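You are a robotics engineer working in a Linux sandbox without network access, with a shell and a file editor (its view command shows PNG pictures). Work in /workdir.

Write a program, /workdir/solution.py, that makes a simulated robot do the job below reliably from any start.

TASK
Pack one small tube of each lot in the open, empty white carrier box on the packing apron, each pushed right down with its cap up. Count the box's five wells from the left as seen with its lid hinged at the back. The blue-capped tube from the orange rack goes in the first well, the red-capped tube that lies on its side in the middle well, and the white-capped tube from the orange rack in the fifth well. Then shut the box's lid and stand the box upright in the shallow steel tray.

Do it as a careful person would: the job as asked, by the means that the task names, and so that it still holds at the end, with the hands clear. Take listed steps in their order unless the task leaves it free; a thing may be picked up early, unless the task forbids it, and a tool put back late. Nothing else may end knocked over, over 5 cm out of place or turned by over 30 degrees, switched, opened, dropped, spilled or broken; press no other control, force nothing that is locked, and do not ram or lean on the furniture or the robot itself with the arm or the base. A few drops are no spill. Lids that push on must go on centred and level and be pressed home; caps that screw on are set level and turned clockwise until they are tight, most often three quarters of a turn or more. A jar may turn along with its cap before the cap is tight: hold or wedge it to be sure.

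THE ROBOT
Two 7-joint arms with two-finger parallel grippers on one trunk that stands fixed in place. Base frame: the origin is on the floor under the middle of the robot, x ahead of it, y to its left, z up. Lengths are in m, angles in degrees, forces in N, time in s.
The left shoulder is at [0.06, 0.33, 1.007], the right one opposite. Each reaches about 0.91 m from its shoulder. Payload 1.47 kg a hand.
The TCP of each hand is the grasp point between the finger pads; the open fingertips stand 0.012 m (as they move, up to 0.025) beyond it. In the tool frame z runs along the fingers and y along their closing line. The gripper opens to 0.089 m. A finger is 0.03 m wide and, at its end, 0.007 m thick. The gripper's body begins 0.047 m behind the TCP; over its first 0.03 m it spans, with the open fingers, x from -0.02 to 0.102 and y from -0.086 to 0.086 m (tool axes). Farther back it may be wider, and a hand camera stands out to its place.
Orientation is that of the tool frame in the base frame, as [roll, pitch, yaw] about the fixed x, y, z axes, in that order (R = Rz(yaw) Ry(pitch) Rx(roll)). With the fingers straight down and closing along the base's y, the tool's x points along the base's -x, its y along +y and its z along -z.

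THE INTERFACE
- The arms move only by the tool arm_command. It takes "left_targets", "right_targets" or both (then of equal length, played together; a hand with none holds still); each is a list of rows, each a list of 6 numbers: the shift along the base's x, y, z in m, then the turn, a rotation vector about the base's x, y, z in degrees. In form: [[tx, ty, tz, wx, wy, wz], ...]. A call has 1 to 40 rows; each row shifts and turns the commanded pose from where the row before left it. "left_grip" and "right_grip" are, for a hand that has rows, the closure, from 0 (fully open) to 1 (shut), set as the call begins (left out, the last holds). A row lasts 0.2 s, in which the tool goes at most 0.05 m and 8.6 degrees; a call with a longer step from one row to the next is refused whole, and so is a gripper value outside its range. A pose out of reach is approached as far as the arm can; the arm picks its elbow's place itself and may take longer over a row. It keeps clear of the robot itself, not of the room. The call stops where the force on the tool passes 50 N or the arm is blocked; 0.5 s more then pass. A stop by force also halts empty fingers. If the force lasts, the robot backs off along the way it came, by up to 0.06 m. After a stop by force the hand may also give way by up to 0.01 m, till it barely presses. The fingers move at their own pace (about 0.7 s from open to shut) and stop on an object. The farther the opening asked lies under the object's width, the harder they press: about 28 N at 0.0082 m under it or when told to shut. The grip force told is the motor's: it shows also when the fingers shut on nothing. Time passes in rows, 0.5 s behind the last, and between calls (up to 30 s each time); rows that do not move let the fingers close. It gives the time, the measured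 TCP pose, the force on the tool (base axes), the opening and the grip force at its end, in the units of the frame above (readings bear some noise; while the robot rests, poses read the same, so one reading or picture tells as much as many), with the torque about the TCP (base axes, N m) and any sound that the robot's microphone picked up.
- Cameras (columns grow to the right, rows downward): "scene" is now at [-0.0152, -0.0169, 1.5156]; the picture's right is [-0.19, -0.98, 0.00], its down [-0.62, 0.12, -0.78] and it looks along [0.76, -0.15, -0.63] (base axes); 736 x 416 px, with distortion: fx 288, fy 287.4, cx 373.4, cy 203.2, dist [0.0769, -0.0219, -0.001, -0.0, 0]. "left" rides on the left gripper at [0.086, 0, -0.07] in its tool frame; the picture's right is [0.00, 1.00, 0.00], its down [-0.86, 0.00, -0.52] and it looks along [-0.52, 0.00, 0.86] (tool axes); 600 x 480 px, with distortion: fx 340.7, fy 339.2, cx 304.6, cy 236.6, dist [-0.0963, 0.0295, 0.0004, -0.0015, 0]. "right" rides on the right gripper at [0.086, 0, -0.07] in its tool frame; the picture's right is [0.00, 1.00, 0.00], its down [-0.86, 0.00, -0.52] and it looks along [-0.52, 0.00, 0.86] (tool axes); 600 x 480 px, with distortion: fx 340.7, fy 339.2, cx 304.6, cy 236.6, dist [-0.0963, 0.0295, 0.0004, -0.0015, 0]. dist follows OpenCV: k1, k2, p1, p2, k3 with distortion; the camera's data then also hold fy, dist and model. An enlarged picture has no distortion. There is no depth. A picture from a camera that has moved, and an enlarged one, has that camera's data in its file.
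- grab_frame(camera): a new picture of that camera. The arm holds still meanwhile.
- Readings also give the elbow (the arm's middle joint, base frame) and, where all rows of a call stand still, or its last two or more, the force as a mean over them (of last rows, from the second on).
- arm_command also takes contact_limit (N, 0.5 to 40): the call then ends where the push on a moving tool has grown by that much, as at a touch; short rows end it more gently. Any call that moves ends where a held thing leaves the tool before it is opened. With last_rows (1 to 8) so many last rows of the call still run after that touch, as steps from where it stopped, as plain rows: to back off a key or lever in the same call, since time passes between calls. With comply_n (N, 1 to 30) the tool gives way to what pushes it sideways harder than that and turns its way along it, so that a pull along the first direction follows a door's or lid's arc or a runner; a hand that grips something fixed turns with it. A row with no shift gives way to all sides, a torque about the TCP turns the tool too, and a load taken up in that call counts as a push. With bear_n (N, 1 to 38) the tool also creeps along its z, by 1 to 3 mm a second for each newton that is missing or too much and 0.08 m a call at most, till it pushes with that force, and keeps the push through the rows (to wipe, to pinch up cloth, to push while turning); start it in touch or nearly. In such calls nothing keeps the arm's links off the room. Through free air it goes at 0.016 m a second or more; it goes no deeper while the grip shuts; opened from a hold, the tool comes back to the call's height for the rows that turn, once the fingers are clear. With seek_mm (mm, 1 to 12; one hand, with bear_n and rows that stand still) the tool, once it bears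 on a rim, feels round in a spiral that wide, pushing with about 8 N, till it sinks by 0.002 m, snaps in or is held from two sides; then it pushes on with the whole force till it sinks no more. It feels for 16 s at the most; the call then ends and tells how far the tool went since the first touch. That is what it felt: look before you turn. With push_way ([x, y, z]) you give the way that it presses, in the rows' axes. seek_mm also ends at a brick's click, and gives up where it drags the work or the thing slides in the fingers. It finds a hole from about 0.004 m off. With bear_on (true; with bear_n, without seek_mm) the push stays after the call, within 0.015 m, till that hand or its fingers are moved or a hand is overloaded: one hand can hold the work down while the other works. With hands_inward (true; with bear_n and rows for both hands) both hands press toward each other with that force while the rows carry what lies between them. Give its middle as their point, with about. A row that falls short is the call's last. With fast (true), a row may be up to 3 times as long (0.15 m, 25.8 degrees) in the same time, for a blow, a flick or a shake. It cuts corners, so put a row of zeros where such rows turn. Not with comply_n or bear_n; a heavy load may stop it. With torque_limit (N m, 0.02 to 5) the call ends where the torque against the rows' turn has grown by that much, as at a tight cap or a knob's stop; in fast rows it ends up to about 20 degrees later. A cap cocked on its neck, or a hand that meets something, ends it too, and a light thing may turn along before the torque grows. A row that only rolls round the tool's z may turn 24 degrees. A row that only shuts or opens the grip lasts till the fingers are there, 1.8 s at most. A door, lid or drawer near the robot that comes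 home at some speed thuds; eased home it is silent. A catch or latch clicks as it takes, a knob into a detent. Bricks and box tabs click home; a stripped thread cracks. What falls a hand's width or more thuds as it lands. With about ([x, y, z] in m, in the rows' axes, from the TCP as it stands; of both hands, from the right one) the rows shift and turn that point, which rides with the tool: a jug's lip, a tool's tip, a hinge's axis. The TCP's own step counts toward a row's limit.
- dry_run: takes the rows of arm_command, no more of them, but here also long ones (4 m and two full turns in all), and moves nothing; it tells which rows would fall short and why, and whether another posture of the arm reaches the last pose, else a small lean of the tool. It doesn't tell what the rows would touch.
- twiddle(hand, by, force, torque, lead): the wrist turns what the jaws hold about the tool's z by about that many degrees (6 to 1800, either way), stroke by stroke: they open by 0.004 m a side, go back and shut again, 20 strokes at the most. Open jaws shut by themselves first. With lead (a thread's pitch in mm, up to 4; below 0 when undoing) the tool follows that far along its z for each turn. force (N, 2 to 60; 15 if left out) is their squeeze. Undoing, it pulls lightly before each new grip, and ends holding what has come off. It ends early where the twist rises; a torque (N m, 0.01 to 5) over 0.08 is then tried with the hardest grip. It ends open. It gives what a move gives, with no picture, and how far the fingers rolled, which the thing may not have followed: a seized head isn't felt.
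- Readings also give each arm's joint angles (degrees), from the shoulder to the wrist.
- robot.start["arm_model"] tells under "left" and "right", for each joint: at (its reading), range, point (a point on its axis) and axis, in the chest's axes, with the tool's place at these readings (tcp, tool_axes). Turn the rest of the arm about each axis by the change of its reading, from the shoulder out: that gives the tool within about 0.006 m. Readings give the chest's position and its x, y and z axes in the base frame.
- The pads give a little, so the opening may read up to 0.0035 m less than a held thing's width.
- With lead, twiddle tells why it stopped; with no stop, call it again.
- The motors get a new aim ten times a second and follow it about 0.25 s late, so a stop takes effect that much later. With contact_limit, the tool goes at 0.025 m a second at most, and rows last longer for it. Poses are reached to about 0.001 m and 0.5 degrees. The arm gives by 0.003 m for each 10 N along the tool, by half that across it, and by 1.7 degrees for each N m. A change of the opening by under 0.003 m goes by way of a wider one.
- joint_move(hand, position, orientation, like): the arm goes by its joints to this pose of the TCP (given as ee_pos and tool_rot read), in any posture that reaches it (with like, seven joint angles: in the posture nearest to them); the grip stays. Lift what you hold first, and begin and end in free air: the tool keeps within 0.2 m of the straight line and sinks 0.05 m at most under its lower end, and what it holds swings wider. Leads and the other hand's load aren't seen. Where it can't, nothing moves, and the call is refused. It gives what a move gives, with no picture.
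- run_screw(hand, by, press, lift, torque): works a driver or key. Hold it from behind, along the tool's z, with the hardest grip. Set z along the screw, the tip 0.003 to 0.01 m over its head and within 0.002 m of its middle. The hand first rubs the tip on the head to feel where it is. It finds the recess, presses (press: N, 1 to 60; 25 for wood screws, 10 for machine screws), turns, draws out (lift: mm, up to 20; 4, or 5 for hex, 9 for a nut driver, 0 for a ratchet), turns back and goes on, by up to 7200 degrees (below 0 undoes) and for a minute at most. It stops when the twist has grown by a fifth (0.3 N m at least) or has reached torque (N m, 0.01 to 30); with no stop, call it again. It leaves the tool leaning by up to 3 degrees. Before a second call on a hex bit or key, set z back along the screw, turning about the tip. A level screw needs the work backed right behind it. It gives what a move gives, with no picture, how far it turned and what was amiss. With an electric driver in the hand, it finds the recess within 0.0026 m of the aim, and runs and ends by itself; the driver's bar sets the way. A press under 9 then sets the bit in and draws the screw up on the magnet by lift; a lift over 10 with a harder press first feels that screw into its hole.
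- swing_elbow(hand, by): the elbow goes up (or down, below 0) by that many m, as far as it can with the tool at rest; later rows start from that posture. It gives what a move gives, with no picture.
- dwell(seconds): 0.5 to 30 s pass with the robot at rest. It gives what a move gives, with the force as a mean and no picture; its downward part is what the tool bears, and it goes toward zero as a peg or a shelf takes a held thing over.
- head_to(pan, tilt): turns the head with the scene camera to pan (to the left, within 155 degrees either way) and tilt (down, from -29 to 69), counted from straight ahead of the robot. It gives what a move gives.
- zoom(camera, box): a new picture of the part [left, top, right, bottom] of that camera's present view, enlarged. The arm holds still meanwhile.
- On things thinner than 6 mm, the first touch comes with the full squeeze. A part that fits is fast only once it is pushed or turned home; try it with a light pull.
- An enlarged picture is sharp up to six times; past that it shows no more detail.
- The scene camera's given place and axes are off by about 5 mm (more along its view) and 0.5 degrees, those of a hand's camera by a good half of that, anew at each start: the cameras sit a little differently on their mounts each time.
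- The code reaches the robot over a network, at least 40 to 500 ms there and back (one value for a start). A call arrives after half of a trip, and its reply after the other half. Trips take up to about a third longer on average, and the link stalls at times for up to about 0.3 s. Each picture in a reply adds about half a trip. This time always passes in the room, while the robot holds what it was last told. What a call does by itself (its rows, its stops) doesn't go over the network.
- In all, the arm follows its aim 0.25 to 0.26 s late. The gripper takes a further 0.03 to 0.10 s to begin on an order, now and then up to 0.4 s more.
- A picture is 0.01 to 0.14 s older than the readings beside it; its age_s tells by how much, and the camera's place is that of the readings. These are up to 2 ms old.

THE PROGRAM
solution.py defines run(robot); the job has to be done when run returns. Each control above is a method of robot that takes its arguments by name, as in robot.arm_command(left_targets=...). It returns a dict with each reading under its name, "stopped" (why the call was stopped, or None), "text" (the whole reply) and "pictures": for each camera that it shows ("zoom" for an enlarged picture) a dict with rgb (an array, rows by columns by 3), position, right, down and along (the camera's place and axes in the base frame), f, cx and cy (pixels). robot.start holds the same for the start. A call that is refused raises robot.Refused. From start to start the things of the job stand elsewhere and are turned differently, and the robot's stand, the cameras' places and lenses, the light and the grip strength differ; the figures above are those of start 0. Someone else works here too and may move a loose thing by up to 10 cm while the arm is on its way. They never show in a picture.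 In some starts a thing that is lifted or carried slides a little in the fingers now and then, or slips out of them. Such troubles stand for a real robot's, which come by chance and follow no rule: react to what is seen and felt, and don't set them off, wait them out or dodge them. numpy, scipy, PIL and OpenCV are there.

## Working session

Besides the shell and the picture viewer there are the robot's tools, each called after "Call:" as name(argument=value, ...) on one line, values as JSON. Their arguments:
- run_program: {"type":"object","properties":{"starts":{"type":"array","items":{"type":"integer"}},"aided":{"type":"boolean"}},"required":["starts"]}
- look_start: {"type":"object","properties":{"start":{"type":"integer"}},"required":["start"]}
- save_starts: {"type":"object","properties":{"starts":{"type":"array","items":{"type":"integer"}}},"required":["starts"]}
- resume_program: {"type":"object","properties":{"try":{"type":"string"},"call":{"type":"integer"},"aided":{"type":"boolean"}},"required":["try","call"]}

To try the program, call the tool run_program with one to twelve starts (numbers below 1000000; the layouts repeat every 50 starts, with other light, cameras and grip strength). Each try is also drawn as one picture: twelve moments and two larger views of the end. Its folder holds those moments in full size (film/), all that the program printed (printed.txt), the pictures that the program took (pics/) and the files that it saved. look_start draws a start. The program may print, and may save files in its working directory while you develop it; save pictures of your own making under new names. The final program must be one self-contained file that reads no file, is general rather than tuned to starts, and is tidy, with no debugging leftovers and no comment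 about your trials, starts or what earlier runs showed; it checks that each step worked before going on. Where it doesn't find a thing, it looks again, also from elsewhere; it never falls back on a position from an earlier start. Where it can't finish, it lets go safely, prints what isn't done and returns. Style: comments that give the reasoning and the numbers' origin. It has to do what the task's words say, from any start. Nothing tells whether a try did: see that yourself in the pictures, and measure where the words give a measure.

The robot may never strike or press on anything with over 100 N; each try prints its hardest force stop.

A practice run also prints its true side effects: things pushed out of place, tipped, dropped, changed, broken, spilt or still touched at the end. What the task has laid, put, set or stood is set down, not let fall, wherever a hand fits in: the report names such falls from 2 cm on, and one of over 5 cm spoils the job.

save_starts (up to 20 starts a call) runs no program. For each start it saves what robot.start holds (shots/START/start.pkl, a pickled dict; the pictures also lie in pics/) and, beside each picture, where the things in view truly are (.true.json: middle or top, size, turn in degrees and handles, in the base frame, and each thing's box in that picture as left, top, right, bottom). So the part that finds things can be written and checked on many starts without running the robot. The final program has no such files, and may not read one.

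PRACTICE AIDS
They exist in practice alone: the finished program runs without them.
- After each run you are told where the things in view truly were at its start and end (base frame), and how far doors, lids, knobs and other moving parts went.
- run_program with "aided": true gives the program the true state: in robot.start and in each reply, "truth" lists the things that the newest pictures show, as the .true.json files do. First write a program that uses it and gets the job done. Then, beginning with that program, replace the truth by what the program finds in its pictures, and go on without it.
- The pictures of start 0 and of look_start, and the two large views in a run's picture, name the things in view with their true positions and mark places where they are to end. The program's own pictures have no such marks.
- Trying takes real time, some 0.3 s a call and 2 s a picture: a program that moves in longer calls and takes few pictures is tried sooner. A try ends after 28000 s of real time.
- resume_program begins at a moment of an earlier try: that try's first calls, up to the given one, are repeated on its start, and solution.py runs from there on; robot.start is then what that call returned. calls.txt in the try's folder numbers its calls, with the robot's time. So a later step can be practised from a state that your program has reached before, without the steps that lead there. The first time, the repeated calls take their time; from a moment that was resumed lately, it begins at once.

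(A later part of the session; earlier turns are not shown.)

```bash
cd /workdir && ls -la . src dev runs && cat src/a_motion.py && cat src/b_picture.py
```

```text
.:
total 56
drwxr-xr-x  8 agent agent  4096 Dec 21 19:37 .
drwxr-xr-x 22 root  root   4096 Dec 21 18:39 ..
drwxr-xr-x  2 agent agent  4096 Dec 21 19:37 dev
drwxr-xr-x  2 agent agent  4096 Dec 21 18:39 pics
drwxr-xr-x 12 agent agent  4096 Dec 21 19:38 runs
drwxr-xr-x 22 agent agent  4096 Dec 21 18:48 shots
-rw-r--r--  1 agent agent 19188 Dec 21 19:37 solution.py
drwxr-xr-x  2 agent agent  4096 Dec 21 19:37 src
drwxr-xr-x  3 agent agent  4096 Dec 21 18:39 start0
-rw-r--r--  1 agent agent   641 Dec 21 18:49 summ.py

dev:
total 76
drwxr-xr-x 2 agent agent  4096 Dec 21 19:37 .
drwxr-xr-x 8 agent agent  4096 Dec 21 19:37 ..
-rw-r--r-- 1 agent agent 12047 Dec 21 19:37 aided1.py
-rw-r--r-- 1 agent agent  4130 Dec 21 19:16 base.py
-rw-r--r-- 1 agent agent  1152 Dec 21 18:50 ex1.py
-rw-r--r-- 1 agent agent  1040 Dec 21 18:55 ex2.py
-rw-r--r-- 1 agent agent  1335 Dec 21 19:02 ex3.py
-rw-r--r-- 1 agent agent  1563 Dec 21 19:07 ex4.py
-rw-r--r-- 1 agent agent  1175 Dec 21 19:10 ex5.py
-rw-r--r-- 1 agent agent  1294 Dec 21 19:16 ex6.py
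-rw-r--r-- 1 agent agent  1238 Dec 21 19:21 ex7.py
-rw-r--r-- 1 agent agent  1476 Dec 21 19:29 ex8.py
-rw-r--r-- 1 agent agent  1848 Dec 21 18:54 kin.py
-rwxr-xr-x 1 agent agent   195 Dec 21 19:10 m.sh
-rw-r--r-- 1 agent agent   565 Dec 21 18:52 mont.py
-rw-r--r-- 1 agent agent   707 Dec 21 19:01 tri.py

runs:
total 48
drwxr-xr-x 12 agent agent 4096 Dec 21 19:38 .
drwxr-xr-x  8 agent agent 4096 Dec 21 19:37 ..
drwxr-xr-x  3 agent agent 4096 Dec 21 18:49 002_start1
drwxr-xr-x  4 agent agent 4096 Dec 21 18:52 003_start0
drwxr-xr-x  4 agent agent 4096 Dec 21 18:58 004_start15
drwxr-xr-x  4 agent agent 4096 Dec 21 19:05 005_start15
drwxr-xr-x  4 agent agent 4096 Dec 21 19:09 006_start15
drwxr-xr-x  4 agent agent 4096 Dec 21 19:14 007_start15
drwxr-xr-x  4 agent agent 4096 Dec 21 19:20 008_start15
drwxr-xr-x  4 agent agent 4096 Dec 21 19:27 009_start15
drwxr-xr-x  4 agent agent 4096 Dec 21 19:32 010_start16
drwxr-xr-x  4 agent agent 4096 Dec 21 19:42 011_start0

src:
total 20
drwxr-xr-x 2 agent agent 4096 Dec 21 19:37 .
drwxr-xr-x 8 agent agent 4096 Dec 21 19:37 ..
-rw-r--r-- 1 agent agent 5665 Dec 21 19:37 a_motion.py
-rw-r--r-- 1 agent agent 1476 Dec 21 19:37 b_picture.py
import cv2
import numpy as np
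from scipy.optimize import least_squares
from scipy.spatial.transform import Rotation

UP = np.array([0.0, 0.0, 1.0])
OPEN = 0.089
CAMERA = np.array([0.086, 0.0, -0.07])
SIGHT = np.array([-0.5168, 0.0, 0.856])
SHOULDER = {"left": np.array([0.06, 0.33, 1.007]), "right": np.array([0.06, -0.33, 1.007])}


class Trouble(Exception):
    pass


def wrap(angle):
    return (angle + 180.0) % 360.0 - 180.0


def heading(yaw):
    return np.array([np.cos(np.radians(yaw)), np.sin(np.radians(yaw)), 0.0])


def bearing(v):
    return float(np.degrees(np.arctan2(v[1], v[0])))


def tool_axes(yaw, lean, roll=180.0):
    return Rotation.from_euler("xyz", [roll, -lean, yaw], degrees=True).as_matrix()


def tip_length(opening):
    return np.sqrt(0.055 ** 2 - (opening / 2 - 0.009) ** 2) - 0.030


class Pose:
    def __init__(self, at, yaw, lean, point=(0.0, 0.0, 0.0)):
        self.yaw, self.lean = float(yaw), float(lean)
        self.axes = tool_axes(yaw, lean)
        self.tcp = np.asarray(at, float) - self.axes @ np.asarray(point, float)

    def moved(self, by):
        return Pose(self.tcp + by, self.yaw, self.lean)

    def place(self, point):
        return self.tcp + np.asarray(point) @ self.axes.T


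def viewpoint(target, yaw, lean, distance):
    return Pose(target, yaw, lean, CAMERA + SIGHT * distance)


class Hand:
    def __init__(self, link, name):
        self.link, self.name = link, name
        self.side = 1 if name == "left" else -1
        self.mount = np.zeros(6)

    def reading(self, key):
        return self.link.reply[f"{self.name}_{key}"]

    @property
    def tcp(self):
        return np.array(self.reading("ee_pos"), float)

    @property
    def axes(self):
        return Rotation.from_euler("xyz", self.reading("tool_rot"), degrees=True).as_matrix()

    @property
    def pose(self):
        _, pitch, yaw = self.reading("tool_rot")
        return Pose(self.tcp, yaw, -pitch)

    @property
    def opening(self):
        return self.reading("opening")

    def place(self, point):
        return self.tcp + np.asarray(point) @ self.axes.T

    def radial(self, at):
        return bearing(at - SHOULDER[self.name])

    def twist(self, pose):
        return wrap(pose.yaw - self.radial(pose.tcp))

    def slack(self, pose):
        z = pose.axes[:, 2]
        arm = pose.tcp - 0.247 * z - SHOULDER[self.name]
        along = arm @ z
        across = np.linalg.norm(arm - along * z) - 0.076
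        return 0.648 - np.hypot(along, across)

    def reaches(self, *poses):
        return all(self.slack(p) > 0.012 and abs(self.twist(p)) < 160 for p in poses)

    def send(self, rows, width=None, touch=None):
        for k in range(0, len(rows), 40):
            call = {f"{self.name}_targets": [[float(v) for v in row] for row in rows[k:k + 40]]}
            if width is not None:
                call[f"{self.name}_grip"] = float(np.clip(1 - width / OPEN, 0, 1))
            if touch is not None:
                call["contact_limit"] = touch
            if self.link.call("arm_command", **call)["stopped"]:
                return False
        return True

    def grip(self, width):
        self.send([np.zeros(6)], width)

    def shift(self, by, step=0.01, touch=None, width=None):
        n = max(1, int(np.ceil(np.linalg.norm(by) / step)))
        return self.send([np.r_[by, 0, 0, 0] / n] * n, width, touch)

    def go(self, pose, step=0.035, turn=8.0, point=(0.0, 0.0, 0.0), width=None, touch=None):
        start = self.pose
        roll = wrap(self.reading("tool_rot")[0] - 180)
        swing = self.twist(pose) - self.twist(start) + wrap(self.radial(pose.tcp) - self.radial(start.tcp))
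        a, b = self.place(point), pose.place(point)
        angle = np.hypot(swing, pose.lean - start.lean)
        n = max(1, int(np.ceil(max(np.linalg.norm(b - a) / step, angle / turn))))
        while True:
            rows, tcp, axes = [], self.tcp, self.axes
            for s in np.arange(1, n + 1) / n:
                new = tool_axes(start.yaw + s * swing, start.lean + s * (pose.lean - start.lean), 180 + (1 - s) * roll)
                at = a + s * (b - a) - new @ point
                rows.append(np.r_[at - tcp, Rotation.from_matrix(new @ axes.T).as_rotvec(degrees=True)])
                tcp, axes = at, new
            if max(max(np.linalg.norm(r[:3]) / 0.048, np.linalg.norm(r[3:]) / 8.4) for r in rows) <= 1:
                return self.send(rows, width, touch)
            n += 1

    def settle(self, pose, point=(0.0, 0.0, 0.0), within=0.0006, tries=4):
        for _ in range(tries):
            miss = pose.place(point) - self.place(point)
            turn = Rotation.from_matrix(pose.axes @ self.axes.T).as_rotvec()
            if np.linalg.norm(miss) < within and np.linalg.norm(turn) < np.radians(0.8):
                return
            if np.linalg.norm(turn) < np.radians(0.8):
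                turn = np.zeros(3)
            miss = miss - np.cross(turn, self.axes @ point)
            self.send([0.7 * np.r_[miss, np.degrees(turn)]])

    def swing_to(self, pose):
        twist = self.twist(pose)
        aim = self.radial(pose.tcp) * -self.side
        like = [aim - 45, 35, 55, 110, 0, 45, self.side * twist]
        self.link.call("joint_move", hand=self.name, position=pose.tcp.tolist(),
                       orientation=[180.0, -pose.lean, float(wrap(pose.yaw))], like=like)


class Link:
    def __init__(self, robot):
        self.robot, self.reply = robot, robot.start

    def call(self, control, **arguments):
        reply = getattr(self.robot, control)(**arguments)
        if "left_ee_pos" in reply:
            self.reply = reply
        return reply


class Picture:
    def __init__(self, data, hand=None):
        self.hand = hand
        self.rgb = np.ascontiguousarray(data["rgb"])
        self.grey = cv2.cvtColor(self.rgb, cv2.COLOR_RGB2GRAY).astype(np.float32)
        self.given_at = np.array(data["position"], float)
        self.given_axes = Rotation.from_matrix(np.array([data["right"], data["down"], data["along"]], float).T).as_matrix()
        self.f = np.array([data["f"], data.get("fy", data["f"])])
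        self.centre = np.array([data["cx"], data["cy"]])
        self.dist = np.array(data.get("dist", np.zeros(5)), float)
        self.size = np.array(self.rgb.shape[1::-1])

    def frame(self, mount=None):
        if mount is None:
            mount = np.zeros(6) if self.hand is None else self.hand.mount
        return (self.given_at + self.given_axes @ mount[:3],
                self.given_axes @ cv2.Rodrigues(np.array(mount[3:], float))[0])

    def project(self, points, mount=None):
        at, axes = self.frame(mount)
        p = (np.asarray(points) - at) @ axes
        depth = np.maximum(p[..., 2], 1e-3)
        x, y = np.clip(p[..., 0] / depth, -1.6, 1.6), np.clip(p[..., 1] / depth, -1.6, 1.6)
        k1, k2, p1, p2, k3 = self.dist
        r = x * x + y * y
        radial = 1 + r * (k1 + r * (k2 + r * k3))
        return np.stack([x * radial + 2 * p1 * x * y + p2 * (r + 2 * x * x),
                         y * radial + p1 * (r + 2 * y * y) + 2 * p2 * x * y], -1) * self.f + self.centre
```

```bash
cd /workdir && cat dev/aided1.py && ls runs/011* runs/011*/pics && cat runs/011*/printed.txt && cat dev/m.sh dev/mont.py
```

```text
import pickle
TABLE = 0.82
class Cell:
    def __init__(s, robot):
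        s.link = Link(robot); s.L = Hand(s.link,'left'); s.R = Hand(s.link,'right'); s.log=[]; s.T={}
        s.nominal={h:robot.start['pictures'][h] for h in('left','right')}
        s.upd(robot.start)
    def upd(s, rep):
        for t in rep.get('truth') or []:
            c=t.get('centre',t.get('top'))
            if t['name'] in('carrier box','box lid') and c[0]>0.88: continue
            if t['name']=='tube rack' and c[2]<0.8: continue
            old=s.T.get(t['name'])
            if old and 'centre' in t and t['name'] in('steel tray','tube rack') and np.linalg.norm(np.subtract(old['centre'],c))>0.005: print('MOVED',t['name'],old['centre'],c,rep['time_s'])
            s.T[t['name']]=t
    def look(s, h, tag, at=None, size=None):
        if at is None: rep=s.link.call('grab_frame',camera=h.name); d=rep['pictures'][h.name]
        else:
            n=s.nominal[h.name]; A=h.axes; p=(at-h.place(CAMERA))@A@np.array([[0,1,0],[-0.856,0,-0.5168],SIGHT]).T
            u,v=p[:2]/p[2]*n['f']+[n['cx'],n['cy']]; w=np.clip(size/p[2]*n['f'],100,600); hh=w*0.8
            l=np.clip(u-w/2,0,600-w); t=np.clip(v-hh/2,0,480-hh)
            rep=s.link.call('zoom',camera=h.name,box=[int(l),int(t),int(l+w),int(t+hh)]); d=rep['pictures']['zoom']
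        s.upd(rep)
        s.log.append(dict(tag=tag,hand=h.name,rep={k:v for k,v in rep.items() if k not in('pictures','text')},cam={k:v for k,v in d.items() if k!='rgb'},T=dict(s.T)))
        pickle.dump(s.log,open('log.pkl','wb'))
    def say(s,h,tag,pose=None):
        r=s.link.reply
        print(f"{r['time_s']:6.1f} {h.name[0]} {tag}", '' if pose is None else np.round(1000*(h.tcp-pose.tcp),1), 'q',np.round(h.reading('joint angles')).astype(int), 'open',h.opening, (r['stopped'] or '')[:150])
    def box(s):
        t=s.T['carrier box']; return np.r_[t['centre'][:2],TABLE], t['yaw']
    def park(s,h):
        if h.tcp[2]<0.99: h.shift(UP*(1.0-h.tcp[2]),0.03)
        h.swing_to(Pose([0.47,h.side*0.36,1.04],0,35)); s.say(h,'park')
    def views(s,h,tag,specs):
        for yaw,lean,d in specs:
            c,_=s.box(); c=c+UP*0.051
            p=viewpoint(c,yaw,lean,d)
            if not h.reaches(p): print('skip view',yaw,lean); continue
            h.go(p,width=OPEN); s.say(h,'view',p); s.look(h,tag,c,0.14)
    def move_box(s):
        L=s.L; c,yaw=s.box()
        tray=s.T['steel tray']; red=np.array(s.T['red-capped old-lot tube']['centre'])
        best=None
        for x in np.arange(red[0]-0.14,0.65,0.01):
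            for y in np.arange(-0.14,0.2,0.01):
                pts=np.array([[x+a,y+b,0] for a in(-.03,0,.03) for b in(-.055,-.02,.02,.055,.085)])
                q=pts-tray['centre']; dt=np.hypot(np.maximum(abs(q@heading(tray['yaw']))-.065,0),np.maximum(abs(q@heading(tray['yaw']+90))-.045,0)).min()
                if dt<0.012: continue
                if abs(x-red[0])<0.095 and y>red[1]-0.11: continue
                cost=np.hypot(x-0.57,(y-0.06)*0.7)
                if best is None or cost<best[0]: best=(cost,x,y)
        goal=np.array([best[1],best[2],TABLE]); print('goal',goal)
        for it in range(3):
            c,yaw=s.box()
            if np.linalg.norm(c-goal)<0.01 and abs(wrap(yaw+90))<4: break
            opts=[]
            gr=[(o,l,np.array([0,-0.005,0.034]),(0,0,0.013),OPEN,0.074,None) for o in(90,-90) for l in(0,12,-12,25)]+[(o,55,np.array([-0.02*np.cos(np.radians(o)),0,0.03]),(0.015,0,0.024),0.045,0.015,1) for o in (0,180)]
            for o,l,spot,pt,w0,w1,side in gr:
                fr=lambda c,y:Pose(c+heading(y)*spot[0]+heading(y+90)*spot[1]+UP*spot[2],y+o,l,pt)
                a=fr(c,yaw)
                if not L.reaches(a,a.moved(UP*0.05)): continue
                for gy in range(-180,180,10):
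                    b=fr(goal,gy)
                    if side and abs(L.twist(b))>75: continue
                    if L.reaches(b,b.moved(UP*0.05)): opts.append((abs(wrap(gy+90))*2+abs(l)+0.1*max(abs(L.twist(a)),abs(L.twist(b))),len(opts),a,b,w0,w1))
            _,_,a,b,w0,w1=min(opts); print('grasp',a.yaw,a.lean,'to',b.yaw,L.twist(a),L.twist(b))
            L.go(a.moved(UP*0.06),width=w0); s.say(L,'hover'); s.look(L,'box_hover',c+UP*0.05,0.14)
            c2,y2=s.box()
            if np.linalg.norm(c2-c)>0.003: print('MOVED box',c,c2); continue
            L.go(a.moved(UP*0.025)); L.settle(a.moved(UP*0.025),within=0.001); L.go(a,step=0.005,touch=4); s.say(L,'down',a); s.look(L,'box_pregrip')
            L.grip(w1); s.say(L,'gripped'); s.look(L,'box_gripped')
            L.shift(UP*0.024); s.say(L,'lifted')
            ok=L.go(b.moved(UP*0.024),step=0.02,turn=7); s.say(L,'carried',b.moved(UP*0.024)); s.look(L,'box_carried'); print(s.T['carrier box'])
            L.go(b.moved(-UP*0.003),step=0.003,touch=2.5); s.say(L,'set',b)
            L.grip(w0); L.shift(UP*0.06); s.look(L,'box_left',goal+UP*0.05,0.14); print(s.T['carrier box'],s.T['box lid']['now'])
    def insert(s,h,o,name,k,lean):
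        c,yaw=s.box(); well=c+heading(yaw)*0.015*(k-3)
        ty=yaw+90 if lean>0 else yaw-90
        def inhand():
            t=s.T[name]; return (np.array(t['centre'])-h.tcp)@h.axes
        s.look(h,'held_own',h.place([0.008*np.sign(lean),0,0.02]),0.07); mid=inhand()
        front=Pose(well-heading(yaw+90)*0.045+UP*(0.0235+0.03),ty,lean,mid)
        h.go(front,point=mid,step=0.025); s.say(h,'front',front)
        h.go(front.moved(UP*0.027)); s.say(h,'front2')
        vp=viewpoint(well+UP*0.07,yaw if o.side>0 else yaw+180,74,0.25); o.go(vp,width=OPEN); s.say(o,'observer',vp)
        s.look(o,'held_front',h.place(mid),0.08); mid=inhand()
        hov=Pose(well+UP*(0.0235+0.057),ty,lean,mid); h.go(hov,step=0.012); s.say(h,'hover',hov)
        s.look(o,'held_hover',h.place(mid),0.08); s.look(o,'held_hover_box',c+UP*0.06,0.14); s.look(h,'held_hover_own',h.place(mid),0.09); print(s.T[name])
        for attempt in range(4):
            s.look(o,'held_x',h.place(mid),0.08)
            mid=inhand(); c,yaw=s.box(); well=c+heading(yaw)*0.015*(k-3)
            for z in (0.052,0.047,0.043,0.039,0.036):
                e=well+UP*(z+0.0235)-h.place(mid); print('   e',np.round(1000*e,1)); h.shift(e*[0.8,0.8,1])
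            e=well-h.place(mid); print('   e',np.round(1000*e[:2],1))
            low=h.place([0,0,0.025]); far=h.place([0.015*np.sign(lean),0,0.025]); d=heading(yaw+90)
            t=((c-d*0.011)-low)@d/((far-low)@d); room=(low+t*(far-low))[2]-TABLE-0.052
            ok=h.shift(-UP*room,0.002,touch=3); s.say(h,f'in {room:.4f}'); s.look(o,'inserted',c+UP*0.06,0.14); print(s.T[name])
            if s.T[name]['centre'][2]<0.872: break
            h.shift(UP*0.02)
        h.grip(0.021); h.shift(UP*0.02-heading(yaw+90)*0.01); h.shift(UP*0.04-heading(yaw+90)*0.04,0.02); s.park(h)
        c,yaw=s.box(); oy=yaw if o.side>0 else yaw+180
        vp=viewpoint(c+UP*0.051,oy,35,0.17); o.go(vp); s.look(o,'seated',c+UP*0.05,0.14); print(s.T[name],s.T['box lid']['now'])
        c,yaw=s.box(); well=c+heading(yaw)*0.015*(k-3)-heading(yaw+90)*0.002
        pr=Pose(well+UP*(0.049+0.003),oy,35,(-0.012,0,0.0213))
        o.go(pr.moved(UP*0.035),width=0.0); o.settle(pr.moved(UP*0.035)); o.go(pr.moved(UP*0.006),step=0.01); o.settle(pr.moved(UP*0.006))
        o.shift(-UP*0.009,0.001,touch=2.5); s.say(o,'pressed',pr); s.look(o,'pressed'); o.shift(UP*0.05,width=0.0)
        o.go(vp,width=OPEN); s.look(o,'seated',c+UP*0.05,0.14); print(s.T[name],s.T['box lid']['now'],s.T['carrier box'])
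    def rack_tube(s,name,k):
        R=s.R
        for it in range(3):
            top=np.array(s.T[name]['centre'])+UP*0.0235; az=R.radial(top)-10
            g=Pose(top,az,30,tool_axes(0,30).T@[0.0155,0,-0.011])
            if it==0:
                vp=viewpoint(top,az,45,0.22); R.go(vp,width=OPEN); s.look(R,'rack',top,0.25)
            R.go(g.moved(UP*0.04),width=0.035); s.say(R,'rack hover'); s.look(R,'cap_hover',top,0.06)
            t2=np.array(s.T[name]['centre'])+UP*0.0235
            if np.linalg.norm(t2-top)>0.003: print('MOVED',name,top,t2); continue
            break
        R.go(g,step=0.01); R.settle(g); s.look(R,'cap_pregrip',top,0.06); R.grip(0); s.say(R,'gripped',g)
        R.shift(UP*0.028); R.shift(-heading(az)*0.05,0.02); s.say(R,'lifted')
        s.insert(R,s.L,name,k,30)
    def red_tube(s):
        L=s.L; name='red-capped old-lot tube'
        for it in range(3):
            mid=np.array(s.T[name]['centre']); az=-90
            vp=viewpoint(mid,az,35,0.2); L.go(vp); s.look(L,'lying',mid,0.12)
            top=mid-heading(az)*0.0235; top[2]=TABLE+0.0065
            g=Pose(top+heading(az)*0.004-UP*0.0022,az,55,(-0.012,0,0.022))
            L.go(g.moved(UP*0.04),width=0.03); s.look(L,'lying_hover',mid,0.09)
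            if np.linalg.norm(s.T[name]['centre']-mid)>0.003: print('MOVED',name,mid,s.T[name]); continue
            break
        L.go(g.moved(UP*0.006),step=0.01); L.settle(g.moved(UP*0.006)); L.shift(-UP*0.008,0.001,touch=2); s.say(L,'touch',g); L.shift(UP*0.001); s.look(L,'lying_pregrip',mid,0.09)
        L.grip(0); s.say(L,'gripped',g); L.shift(UP*0.03)
        pt=(-0.012,0,0.022); at=L.place(pt); at[2]=TABLE+0.075
        L.go(Pose(at,az,55,pt),point=pt); L.go(Pose(at,az,10,pt),point=pt); s.say(L,'half'); L.go(Pose(at+UP*0.05,-180,-35,pt),point=pt); s.say(L,'upright')
        c,_=s.box(); p=L.pose; at=L.place(pt); L.go(Pose([c[0]-0.045,at[1],at[2]],-180,-35,pt))
        s.insert(L,s.R,name,3,-35)
    def lid(s):
        L,R=s.L,s.R; c,yaw=s.box(); u=heading(yaw); back=heading(yaw+90)
        g=Pose(c-u*0.02+UP*0.03,yaw,55,(0.015,0,0.024))
        L.go(g.moved(-u*0.04+UP*0.06),width=0.045); L.go(g.moved(-u*0.03+UP*0.004)); L.go(g,step=0.01); L.settle(g); L.grip(0.015); s.say(L,'hold',g); s.look(L,'hold',c+UP*0.05,0.14)
        at=lambda v,h:Pose(c+u*0.012+back*(v-0.025)+UP*(h+0.003),yaw+180,45,(-0.012,0,0.021))
        R.go(at(0.034,0.10).moved(u*0.05),width=0.05); R.go(at(0.034,0.10)); R.go(at(0.034,0.057),step=0.01); R.settle(at(0.034,0.057)); s.say(R,'behind')
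        for v,h in((0.010,0.059),(-0.003,0.058),(-0.008,0.054),(-0.008,0.049)):
            R.go(at(v,h),step=0.002,touch=4)
        s.say(R,'pressed',at(-0.008,0.051)); R.shift(UP*0.03); R.shift(u*0.06+UP*0.02,0.02); s.look(L,'shut_hold',c+UP*0.05,0.14); print(s.T['box lid']['now'])
        L.grip(0.045); L.shift(-u*0.04); L.shift(-u*0.03+UP*0.06,0.02); s.park(L)
    def to_tray(s):
        R=s.R
        t=np.array(s.T['steel tray']['centre']); R.go(viewpoint(t,R.radial(t),35,0.25),width=OPEN); s.look(R,'tray',t,0.24)
        c,yaw=s.box(); R.go(viewpoint(c+UP*0.05,yaw+180,25,0.18)); s.look(R,'shut',c+UP*0.05,0.14)
        c,yaw=s.box(); pt=(0,0,0.025)
        g=Pose(c+UP*0.028,yaw+180,15,pt)
        R.go(g.moved(UP*0.04),width=0.045); s.look(R,'shut_hover',c+UP*0.05,0.14); R.go(g,step=0.01); R.grip(0.015); s.say(R,'gripped',g); R.shift(UP*0.026); s.look(R,'shut_lifted')
        tr=s.T['steel tray']; t=np.array(tr['centre']); ty=R.radial(t)+(tr['yaw']-R.radial(t)+90)%180-90
        b=Pose([t[0],t[1],TABLE+0.028],ty,15,pt); R.go(b.moved(UP*0.026),point=pt,step=0.02); s.say(R,'over tray',b.moved(UP*0.026)); s.look(R,'over_tray'); print(s.T['carrier box'],s.T['steel tray'])
        R.go(b.moved(-UP*0.002),step=0.003,touch=2.5); s.say(R,'set',b); R.grip(0.045); R.shift(UP*0.06,width=0.045)
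        R.go(viewpoint(t+UP*0.03,ty,30,0.22),width=OPEN); s.look(R,'final',t+UP*0.02,0.2); s.park(R)
def run(robot):
    s=Cell(robot); L,R=s.L,s.R
    R.swing_to(Pose([0.50,-0.28,1.05],0,38)); L.swing_to(Pose([0.50,0.12,1.05],0,38)); s.say(L,'survey'); s.say(R,'survey')
    s.look(L,'survey'); s.look(R,'survey')
    c,_=s.box(); r=L.radial(c)
    s.views(L,'cal_left',[(r,40,0.24),(r-70,40,0.18),(r,15,0.18),(r+70,40,0.18),(r,55,0.18)])
    s.move_box()
    s.views(L,'work_left',[(-90,35,0.18)]); s.park(L)
    s.views(R,'cal_right',[(30,40,0.24),(90,50,0.18),(90,12,0.18),(-30,35,0.18),(0,55,0.18)])
    s.rack_tube('small tube',1); s.red_tube(); s.rack_tube('racked small tube',5); s.lid(); s.to_tray()
runs/011_start0:
calls.txt
film
film.png
log.pkl
pics
printed.txt
solution.py

runs/011_start0/pics:
000_left.json
000_left.png
000_right.json
000_right.png
000_scene.json
000_scene.png
004_left.json
004_left.png
005_right.json
005_right.png
007_zoom.json
007_zoom.png
010_zoom.json
010_zoom.png
012_zoom.json
012_zoom.png
015_zoom.json
015_zoom.png
017_zoom.json
017_zoom.png
020_zoom.json
020_zoom.png
026_left.json
026_left.png
028_left.json
028_left.png
032_left.json
032_left.png
037_zoom.json
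037_zoom.png
039_zoom.json
039_zoom.png
045_zoom.json
045_zoom.png
047_zoom.json
047_zoom.png
049_zoom.json
049_zoom.png
052_zoom.json
052_zoom.png
054_zoom.json
054_zoom.png
057_zoom.json
057_zoom.png
059_zoom.json
059_zoom.png
066_zoom.json
066_zoom.png
071_zoom.json
071_zoom.png
076_zoom.json
076_zoom.png
079_zoom.json
079_zoom.png
080_zoom.json
080_zoom.png
081_zoom.json
081_zoom.png
082_zoom.json
082_zoom.png
093_zoom.json
093_zoom.png
101_zoom.json
101_zoom.png
112_left.json
112_left.png
115_zoom.json
115_zoom.png
118_zoom.json
118_zoom.png
120_zoom.json
120_zoom.png
   8.5 l survey  q [ 31 -19   0 136 -34  34  54] open 0.0888 
   8.5 r survey  q [ 10 -31  -2 148 -13  26  17] open 0.0889 
  11.2 l view [-2.5 -0.1 -1.5] q [ 27   6 -13 122   5  12  -4] open 0.0888 
  14.0 l view [ 2.8 -0.9  4.1] q [  -6   38    7   76   39   68 -101] open 0.0888 
  17.0 l view [ 0.3  2.  -1. ] q [ 28  28 -17  87  10  51  -6] open 0.0888 
  20.1 l view [ 0.1 -0.6 -1.1] q [ 62  46 -48  80  -8  59  86] open 0.0888 
  22.9 l view [-2.2 -1.2 -0.9] q [ 64  35 -67 128 -48 -38  62] open 0.0888 
goal [0.573 0.06  0.82 ]
grasp -6.0 0.0 to -180.0 8.140582994919612 -152.00953150640427
  26.3 l hover  q [  6  50  16  51 -12  80  13] open 0.0888 
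  31.5 l down [ 0.3 -0.5 -1.5] q [  6  50  15  60 -12  70  13] open 0.0888 
  33.4 l gripped  q [  6  50  15  60 -12  71  13] open 0.0788 
  35.0 l lifted  q [  6  50  15  58 -12  74  13] open 0.0788 
  40.7 l carried [1.6 0.5 1.2] q [ -15   36   54   96  -32   65 -132] open 0.0788 
{'name': 'carrier box', 'centre': [0.575, 0.06, 0.871], 'size': [0.08, 0.022, 0.051], 'yaw': -89.0, 'tilt': 1, 'foot_top_z': [0.845, 0.897]}
  44.0 l set [-1.7  0.4 -0.7] q [ -14   37   52   98  -33   61 -131] open 0.0788 stopped in row 10 (left hand): the force on the tool changed by as much as was asked; the commanded pose now lies on the row's line, as far along as t
{'name': 'carrier box', 'centre': [0.572, 0.061, 0.845], 'size': [0.08, 0.022, 0.051], 'yaw': -89.0, 'tilt': 0, 'foot_top_z': [0.82, 0.871]} 120.1
  50.8 l view [1.5 0.3 0.5] q [-38  23  57 112  20  48 -88] open 0.0883 
  54.7 l park  q [ -3 -37  -2 152   3  30  -7] open 0.0883 
  57.4 r view [-0.2  1.4 -1.8] q [ 18   2  19 127 -25  13  30] open 0.0889 
  60.1 r view [-2.5 -0.1  1.5] q [ -12   24   37  109   51   43 -106] open 0.0889 
  62.3 r view [ 4.3 -0.7  1.4] q [ 19  30  19  81   0  63 -55] open 0.0889 
  66.7 r view [-2.5 -0.1 -1. ] q [ 61  28 -12  90 -34  60  98] open 0.0889 
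  68.8 r view [ 1.1 -0.7 -0.3] q [ 68  14 -19 120 -82  36 118] open 0.0889 
  74.8 r rack hover  q [  9  41   9  78 -20  33  24] open 0.0347 
  81.9 r gripped [ 0.5 -0.5 -0.4] q [  9  44   8  79 -21  28  25] open 0.0127 
  84.7 r lifted  q [  9  32   8  95 -22  25  28] open 0.0127 
  88.5 r front [ 20.4 -19.9   0.2] q [ 42  20   3 110 -39  34  72] open 0.0001 stopped in row 14 (right hand): the held thing left the tool; the commanded pose is now the measured one
  89.6 r front2  q [ 44  17   4 108 -37  40  73] open 0.0001 
  92.9 l observer [-0.3  0.6  0.6] q [103 -64 -98 116  13  53 -99] open 0.0883 
  96.2 r hover [ 0.6  0.8 -2. ] q [ 52  24   8  89 -35  56  76] open 0.0001 
{'name': 'small tube', 'centre': [0.622, -0.006, 0.843], 'size': [0.013, 0.013, 0.047], 'yaw': -100.0, 'tilt': 0, 'foot_top_z': [0.82, 0.867]}
   e [-241.   319.7   52.5]
   e [-124.4  162.4   14.1]
   e [-124.1  162.    10. ]
   e [-122.9  160.6    6.2]
   e [-123.   160.8    3.1]
   e [-120.9  159. ]
 121.1 r in 0.1346  q [ 77  52  -2  58 -30  64  87] open 0.0001 
{'name': 'small tube', 'centre': [0.622, -0.006, 0.843], 'size': [0.013, 0.013, 0.047], 'yaw': -100.0, 'tilt': 0, 'foot_top_z': [0.82, 0.867]}
 129.5 r park  q [ -2 -38  -3 152   3  30  -7] open 0.0208 
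{'name': 'small tube', 'centre': [0.622, -0.006, 0.843], 'size': [0.013, 0.013, 0.047], 'yaw': -100.0, 'tilt': 0, 'foot_top_z': [0.82, 0.867]} 145.2
 146.3 l pressed [ 1.7  0.7 -5.6] q [ 164  -40 -137  101  147  -88    1] open 0.0 
{'name': 'small tube', 'centre': [0.622, -0.006, 0.843], 'size': [0.013, 0.013, 0.047], 'yaw': -100.0, 'tilt': 0, 'foot_top_z': [0.82, 0.867]} 145.2 {'name': 'carrier box', 'centre': [0.358, 0.333, 0.011], 'size': [0.08, 0.022, 0.051], 'yaw': 140.0, 'tilt': 90, 'foot_top_z': [0.0, 0.022]}
Traceback (most recent call last):
  File "solution.py", line 361, in run
    s.rack_tube('small tube',1); s.red_tube(); s.rack_tube('racked small tube',5); s.lid(); s.to_tray()
                                 ~~~~~~~~~~^^
  File "solution.py", line 325, in red_tube
    L.go(g.moved(UP*0.006),step=0.01); L.settle(g.moved(UP*0.006)); L.shift(-UP*0.008,0.001,touch=2); s.say(L,'touch',g); L.shift(UP*0.001); s.look(L,'lying_pregrip',mid,0.09)
                                       ~~~~~~~~^^^^^^^^^^^^^^^^^^^
  File "solution.py", line 144, in settle
    self.send([0.7 * np.r_[miss, np.degrees(turn)]])
    ~~~~~~~~~^^^^^^^^^^^^^^^^^^^^^^^^^^^^^^^^^^^^^^^
  File "solution.py", line 106, in send
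    if self.link.call("arm_command", **call)["stopped"]:
       ~~~~~~~~~~~~~~^^^^^^^^^^^^^^^^^^^^^^^
  File "solution.py", line 159, in call
    reply = getattr(self.robot, control)(**arguments)
Refused: row 1 steps farther than a row can; nothing moved
#!/bin/bash
# m.sh run cols pattern [from] [count]
python3 /workdir/dev/mont.py /tmp/m.png $2 $(ls /workdir/runs/$1*/pics/*.png | grep -v 000_ | grep -E "$3" | tail -n +${4:-1} | head -${5:-12})
import sys,cv2,numpy as np
out=sys.argv[1]; cols=int(sys.argv[2]); fs=sys.argv[3:]
ims=[cv2.imread(f) for f in fs]
H=max(i.shape[0] for i in ims); W=max(i.shape[1] for i in ims)
rows=(len(ims)+cols-1)//cols
M=np.zeros((rows*H,cols*W,3),np.uint8)
for k,(i,f) in enumerate(zip(ims,fs)):
    r,c=divmod(k,cols); M[r*H:r*H+i.shape[0],c*W:c*W+i.shape[1]]=i
    cv2.putText(M,'/'.join(f.split('/')[-3:]).replace('/pics',''),(c*W+3,r*H+14),0,0.45,(0,255,0),1)
s=min(1,1900/M.shape[1])
if s<1: M=cv2.resize(M,None,fx=s,fy=s,interpolation=cv2.INTER_AREA)
cv2.imwrite(out,M)
```

View /workdir/start0/pics/000_scene.png

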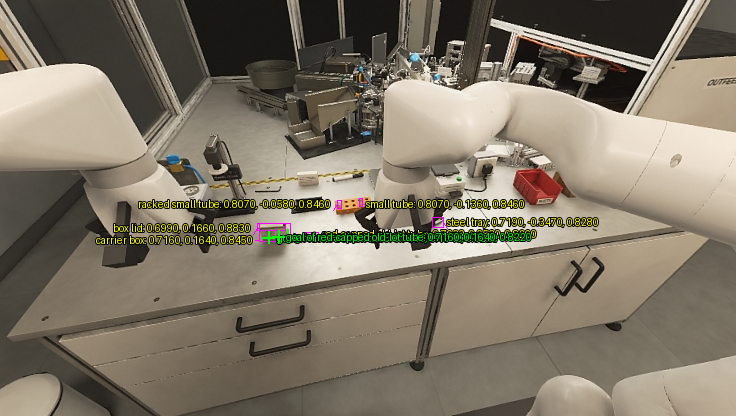

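```bash
cd /workdir && dev/m.sh 011 3 . 1 12 && cat runs/011*/calls.txt | head -90 | cut -c1-200
```

```text
1 4.0 s joint_move
2 8.5 s joint_move
3 8.7 s grab_frame
4 9.0 s grab_frame
5 11.2 s arm_command
6 11.4 s zoom
7 14.0 s arm_command
8 14.2 s zoom
9 17.0 s arm_command
10 17.2 s zoom
11 20.1 s arm_command
12 20.3 s zoom
13 22.9 s arm_command
14 23.1 s zoom
15 26.3 s arm_command
16 26.5 s zoom
17 27.7 s arm_command
18 28.6 s arm_command
19 29.6 s arm_command
20 31.5 s arm_command
21 31.7 s grab_frame
22 33.4 s arm_command
23 33.6 s grab_frame
24 35.0 s arm_command
25 40.7 s arm_command
26 40.9 s grab_frame
27 44.0 s arm_command
28 45.1 s arm_command
29 47.0 s arm_command
30 47.2 s zoom
31 50.8 s arm_command
32 51.0 s zoom
33 52.2 s arm_command
34 54.7 s joint_move
35 57.4 s arm_command
36 57.6 s zoom
37 60.1 s arm_command
38 60.3 s zoom
39 62.3 s arm_command
40 62.5 s zoom
41 66.7 s arm_command
42 66.9 s zoom
43 68.8 s arm_command
44 69.0 s zoom
45 72.4 s arm_command
46 72.6 s zoom
47 74.8 s arm_command
48 75.0 s zoom
49 76.8 s arm_command
50 77.8 s arm_command
51 78.7 s arm_command
52 79.6 s arm_command
53 80.5 s arm_command
54 80.7 s zoom
55 81.9 s arm_command
56 83.2 s arm_command
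57 84.7 s arm_command
58 84.9 s zoom
59 88.5 s arm_command
60 89.6 s arm_command
61 92.9 s arm_command
62 93.1 s zoom
63 96.2 s arm_command
64 96.4 s zoom
65 96.7 s zoom
66 97.0 s zoom
67 97.3 s zoom
68 102.4 s arm_command
69 103.4 s arm_command
70 104.3 s arm_command
71 105.2 s arm_command
72 106.1 s arm_command
73 114.8 s arm_command
74 121.1 s arm_command
75 121.3 s zoom
76 122.5 s arm_command
77 123.9 s arm_command
78 125.0 s arm_command
79 126.0 s arm_command
80 129.5 s joint_move
81 136.2 s arm_command
82 136.4 s zoom
83 137.9 s arm_command
84 138.8 s arm_command
85 139.7 s arm_command
86 140.6 s arm_command
87 141.5 s arm_command
88 142.8 s arm_command
89 143.8 s arm_command
90 146.3 s arm_command
```

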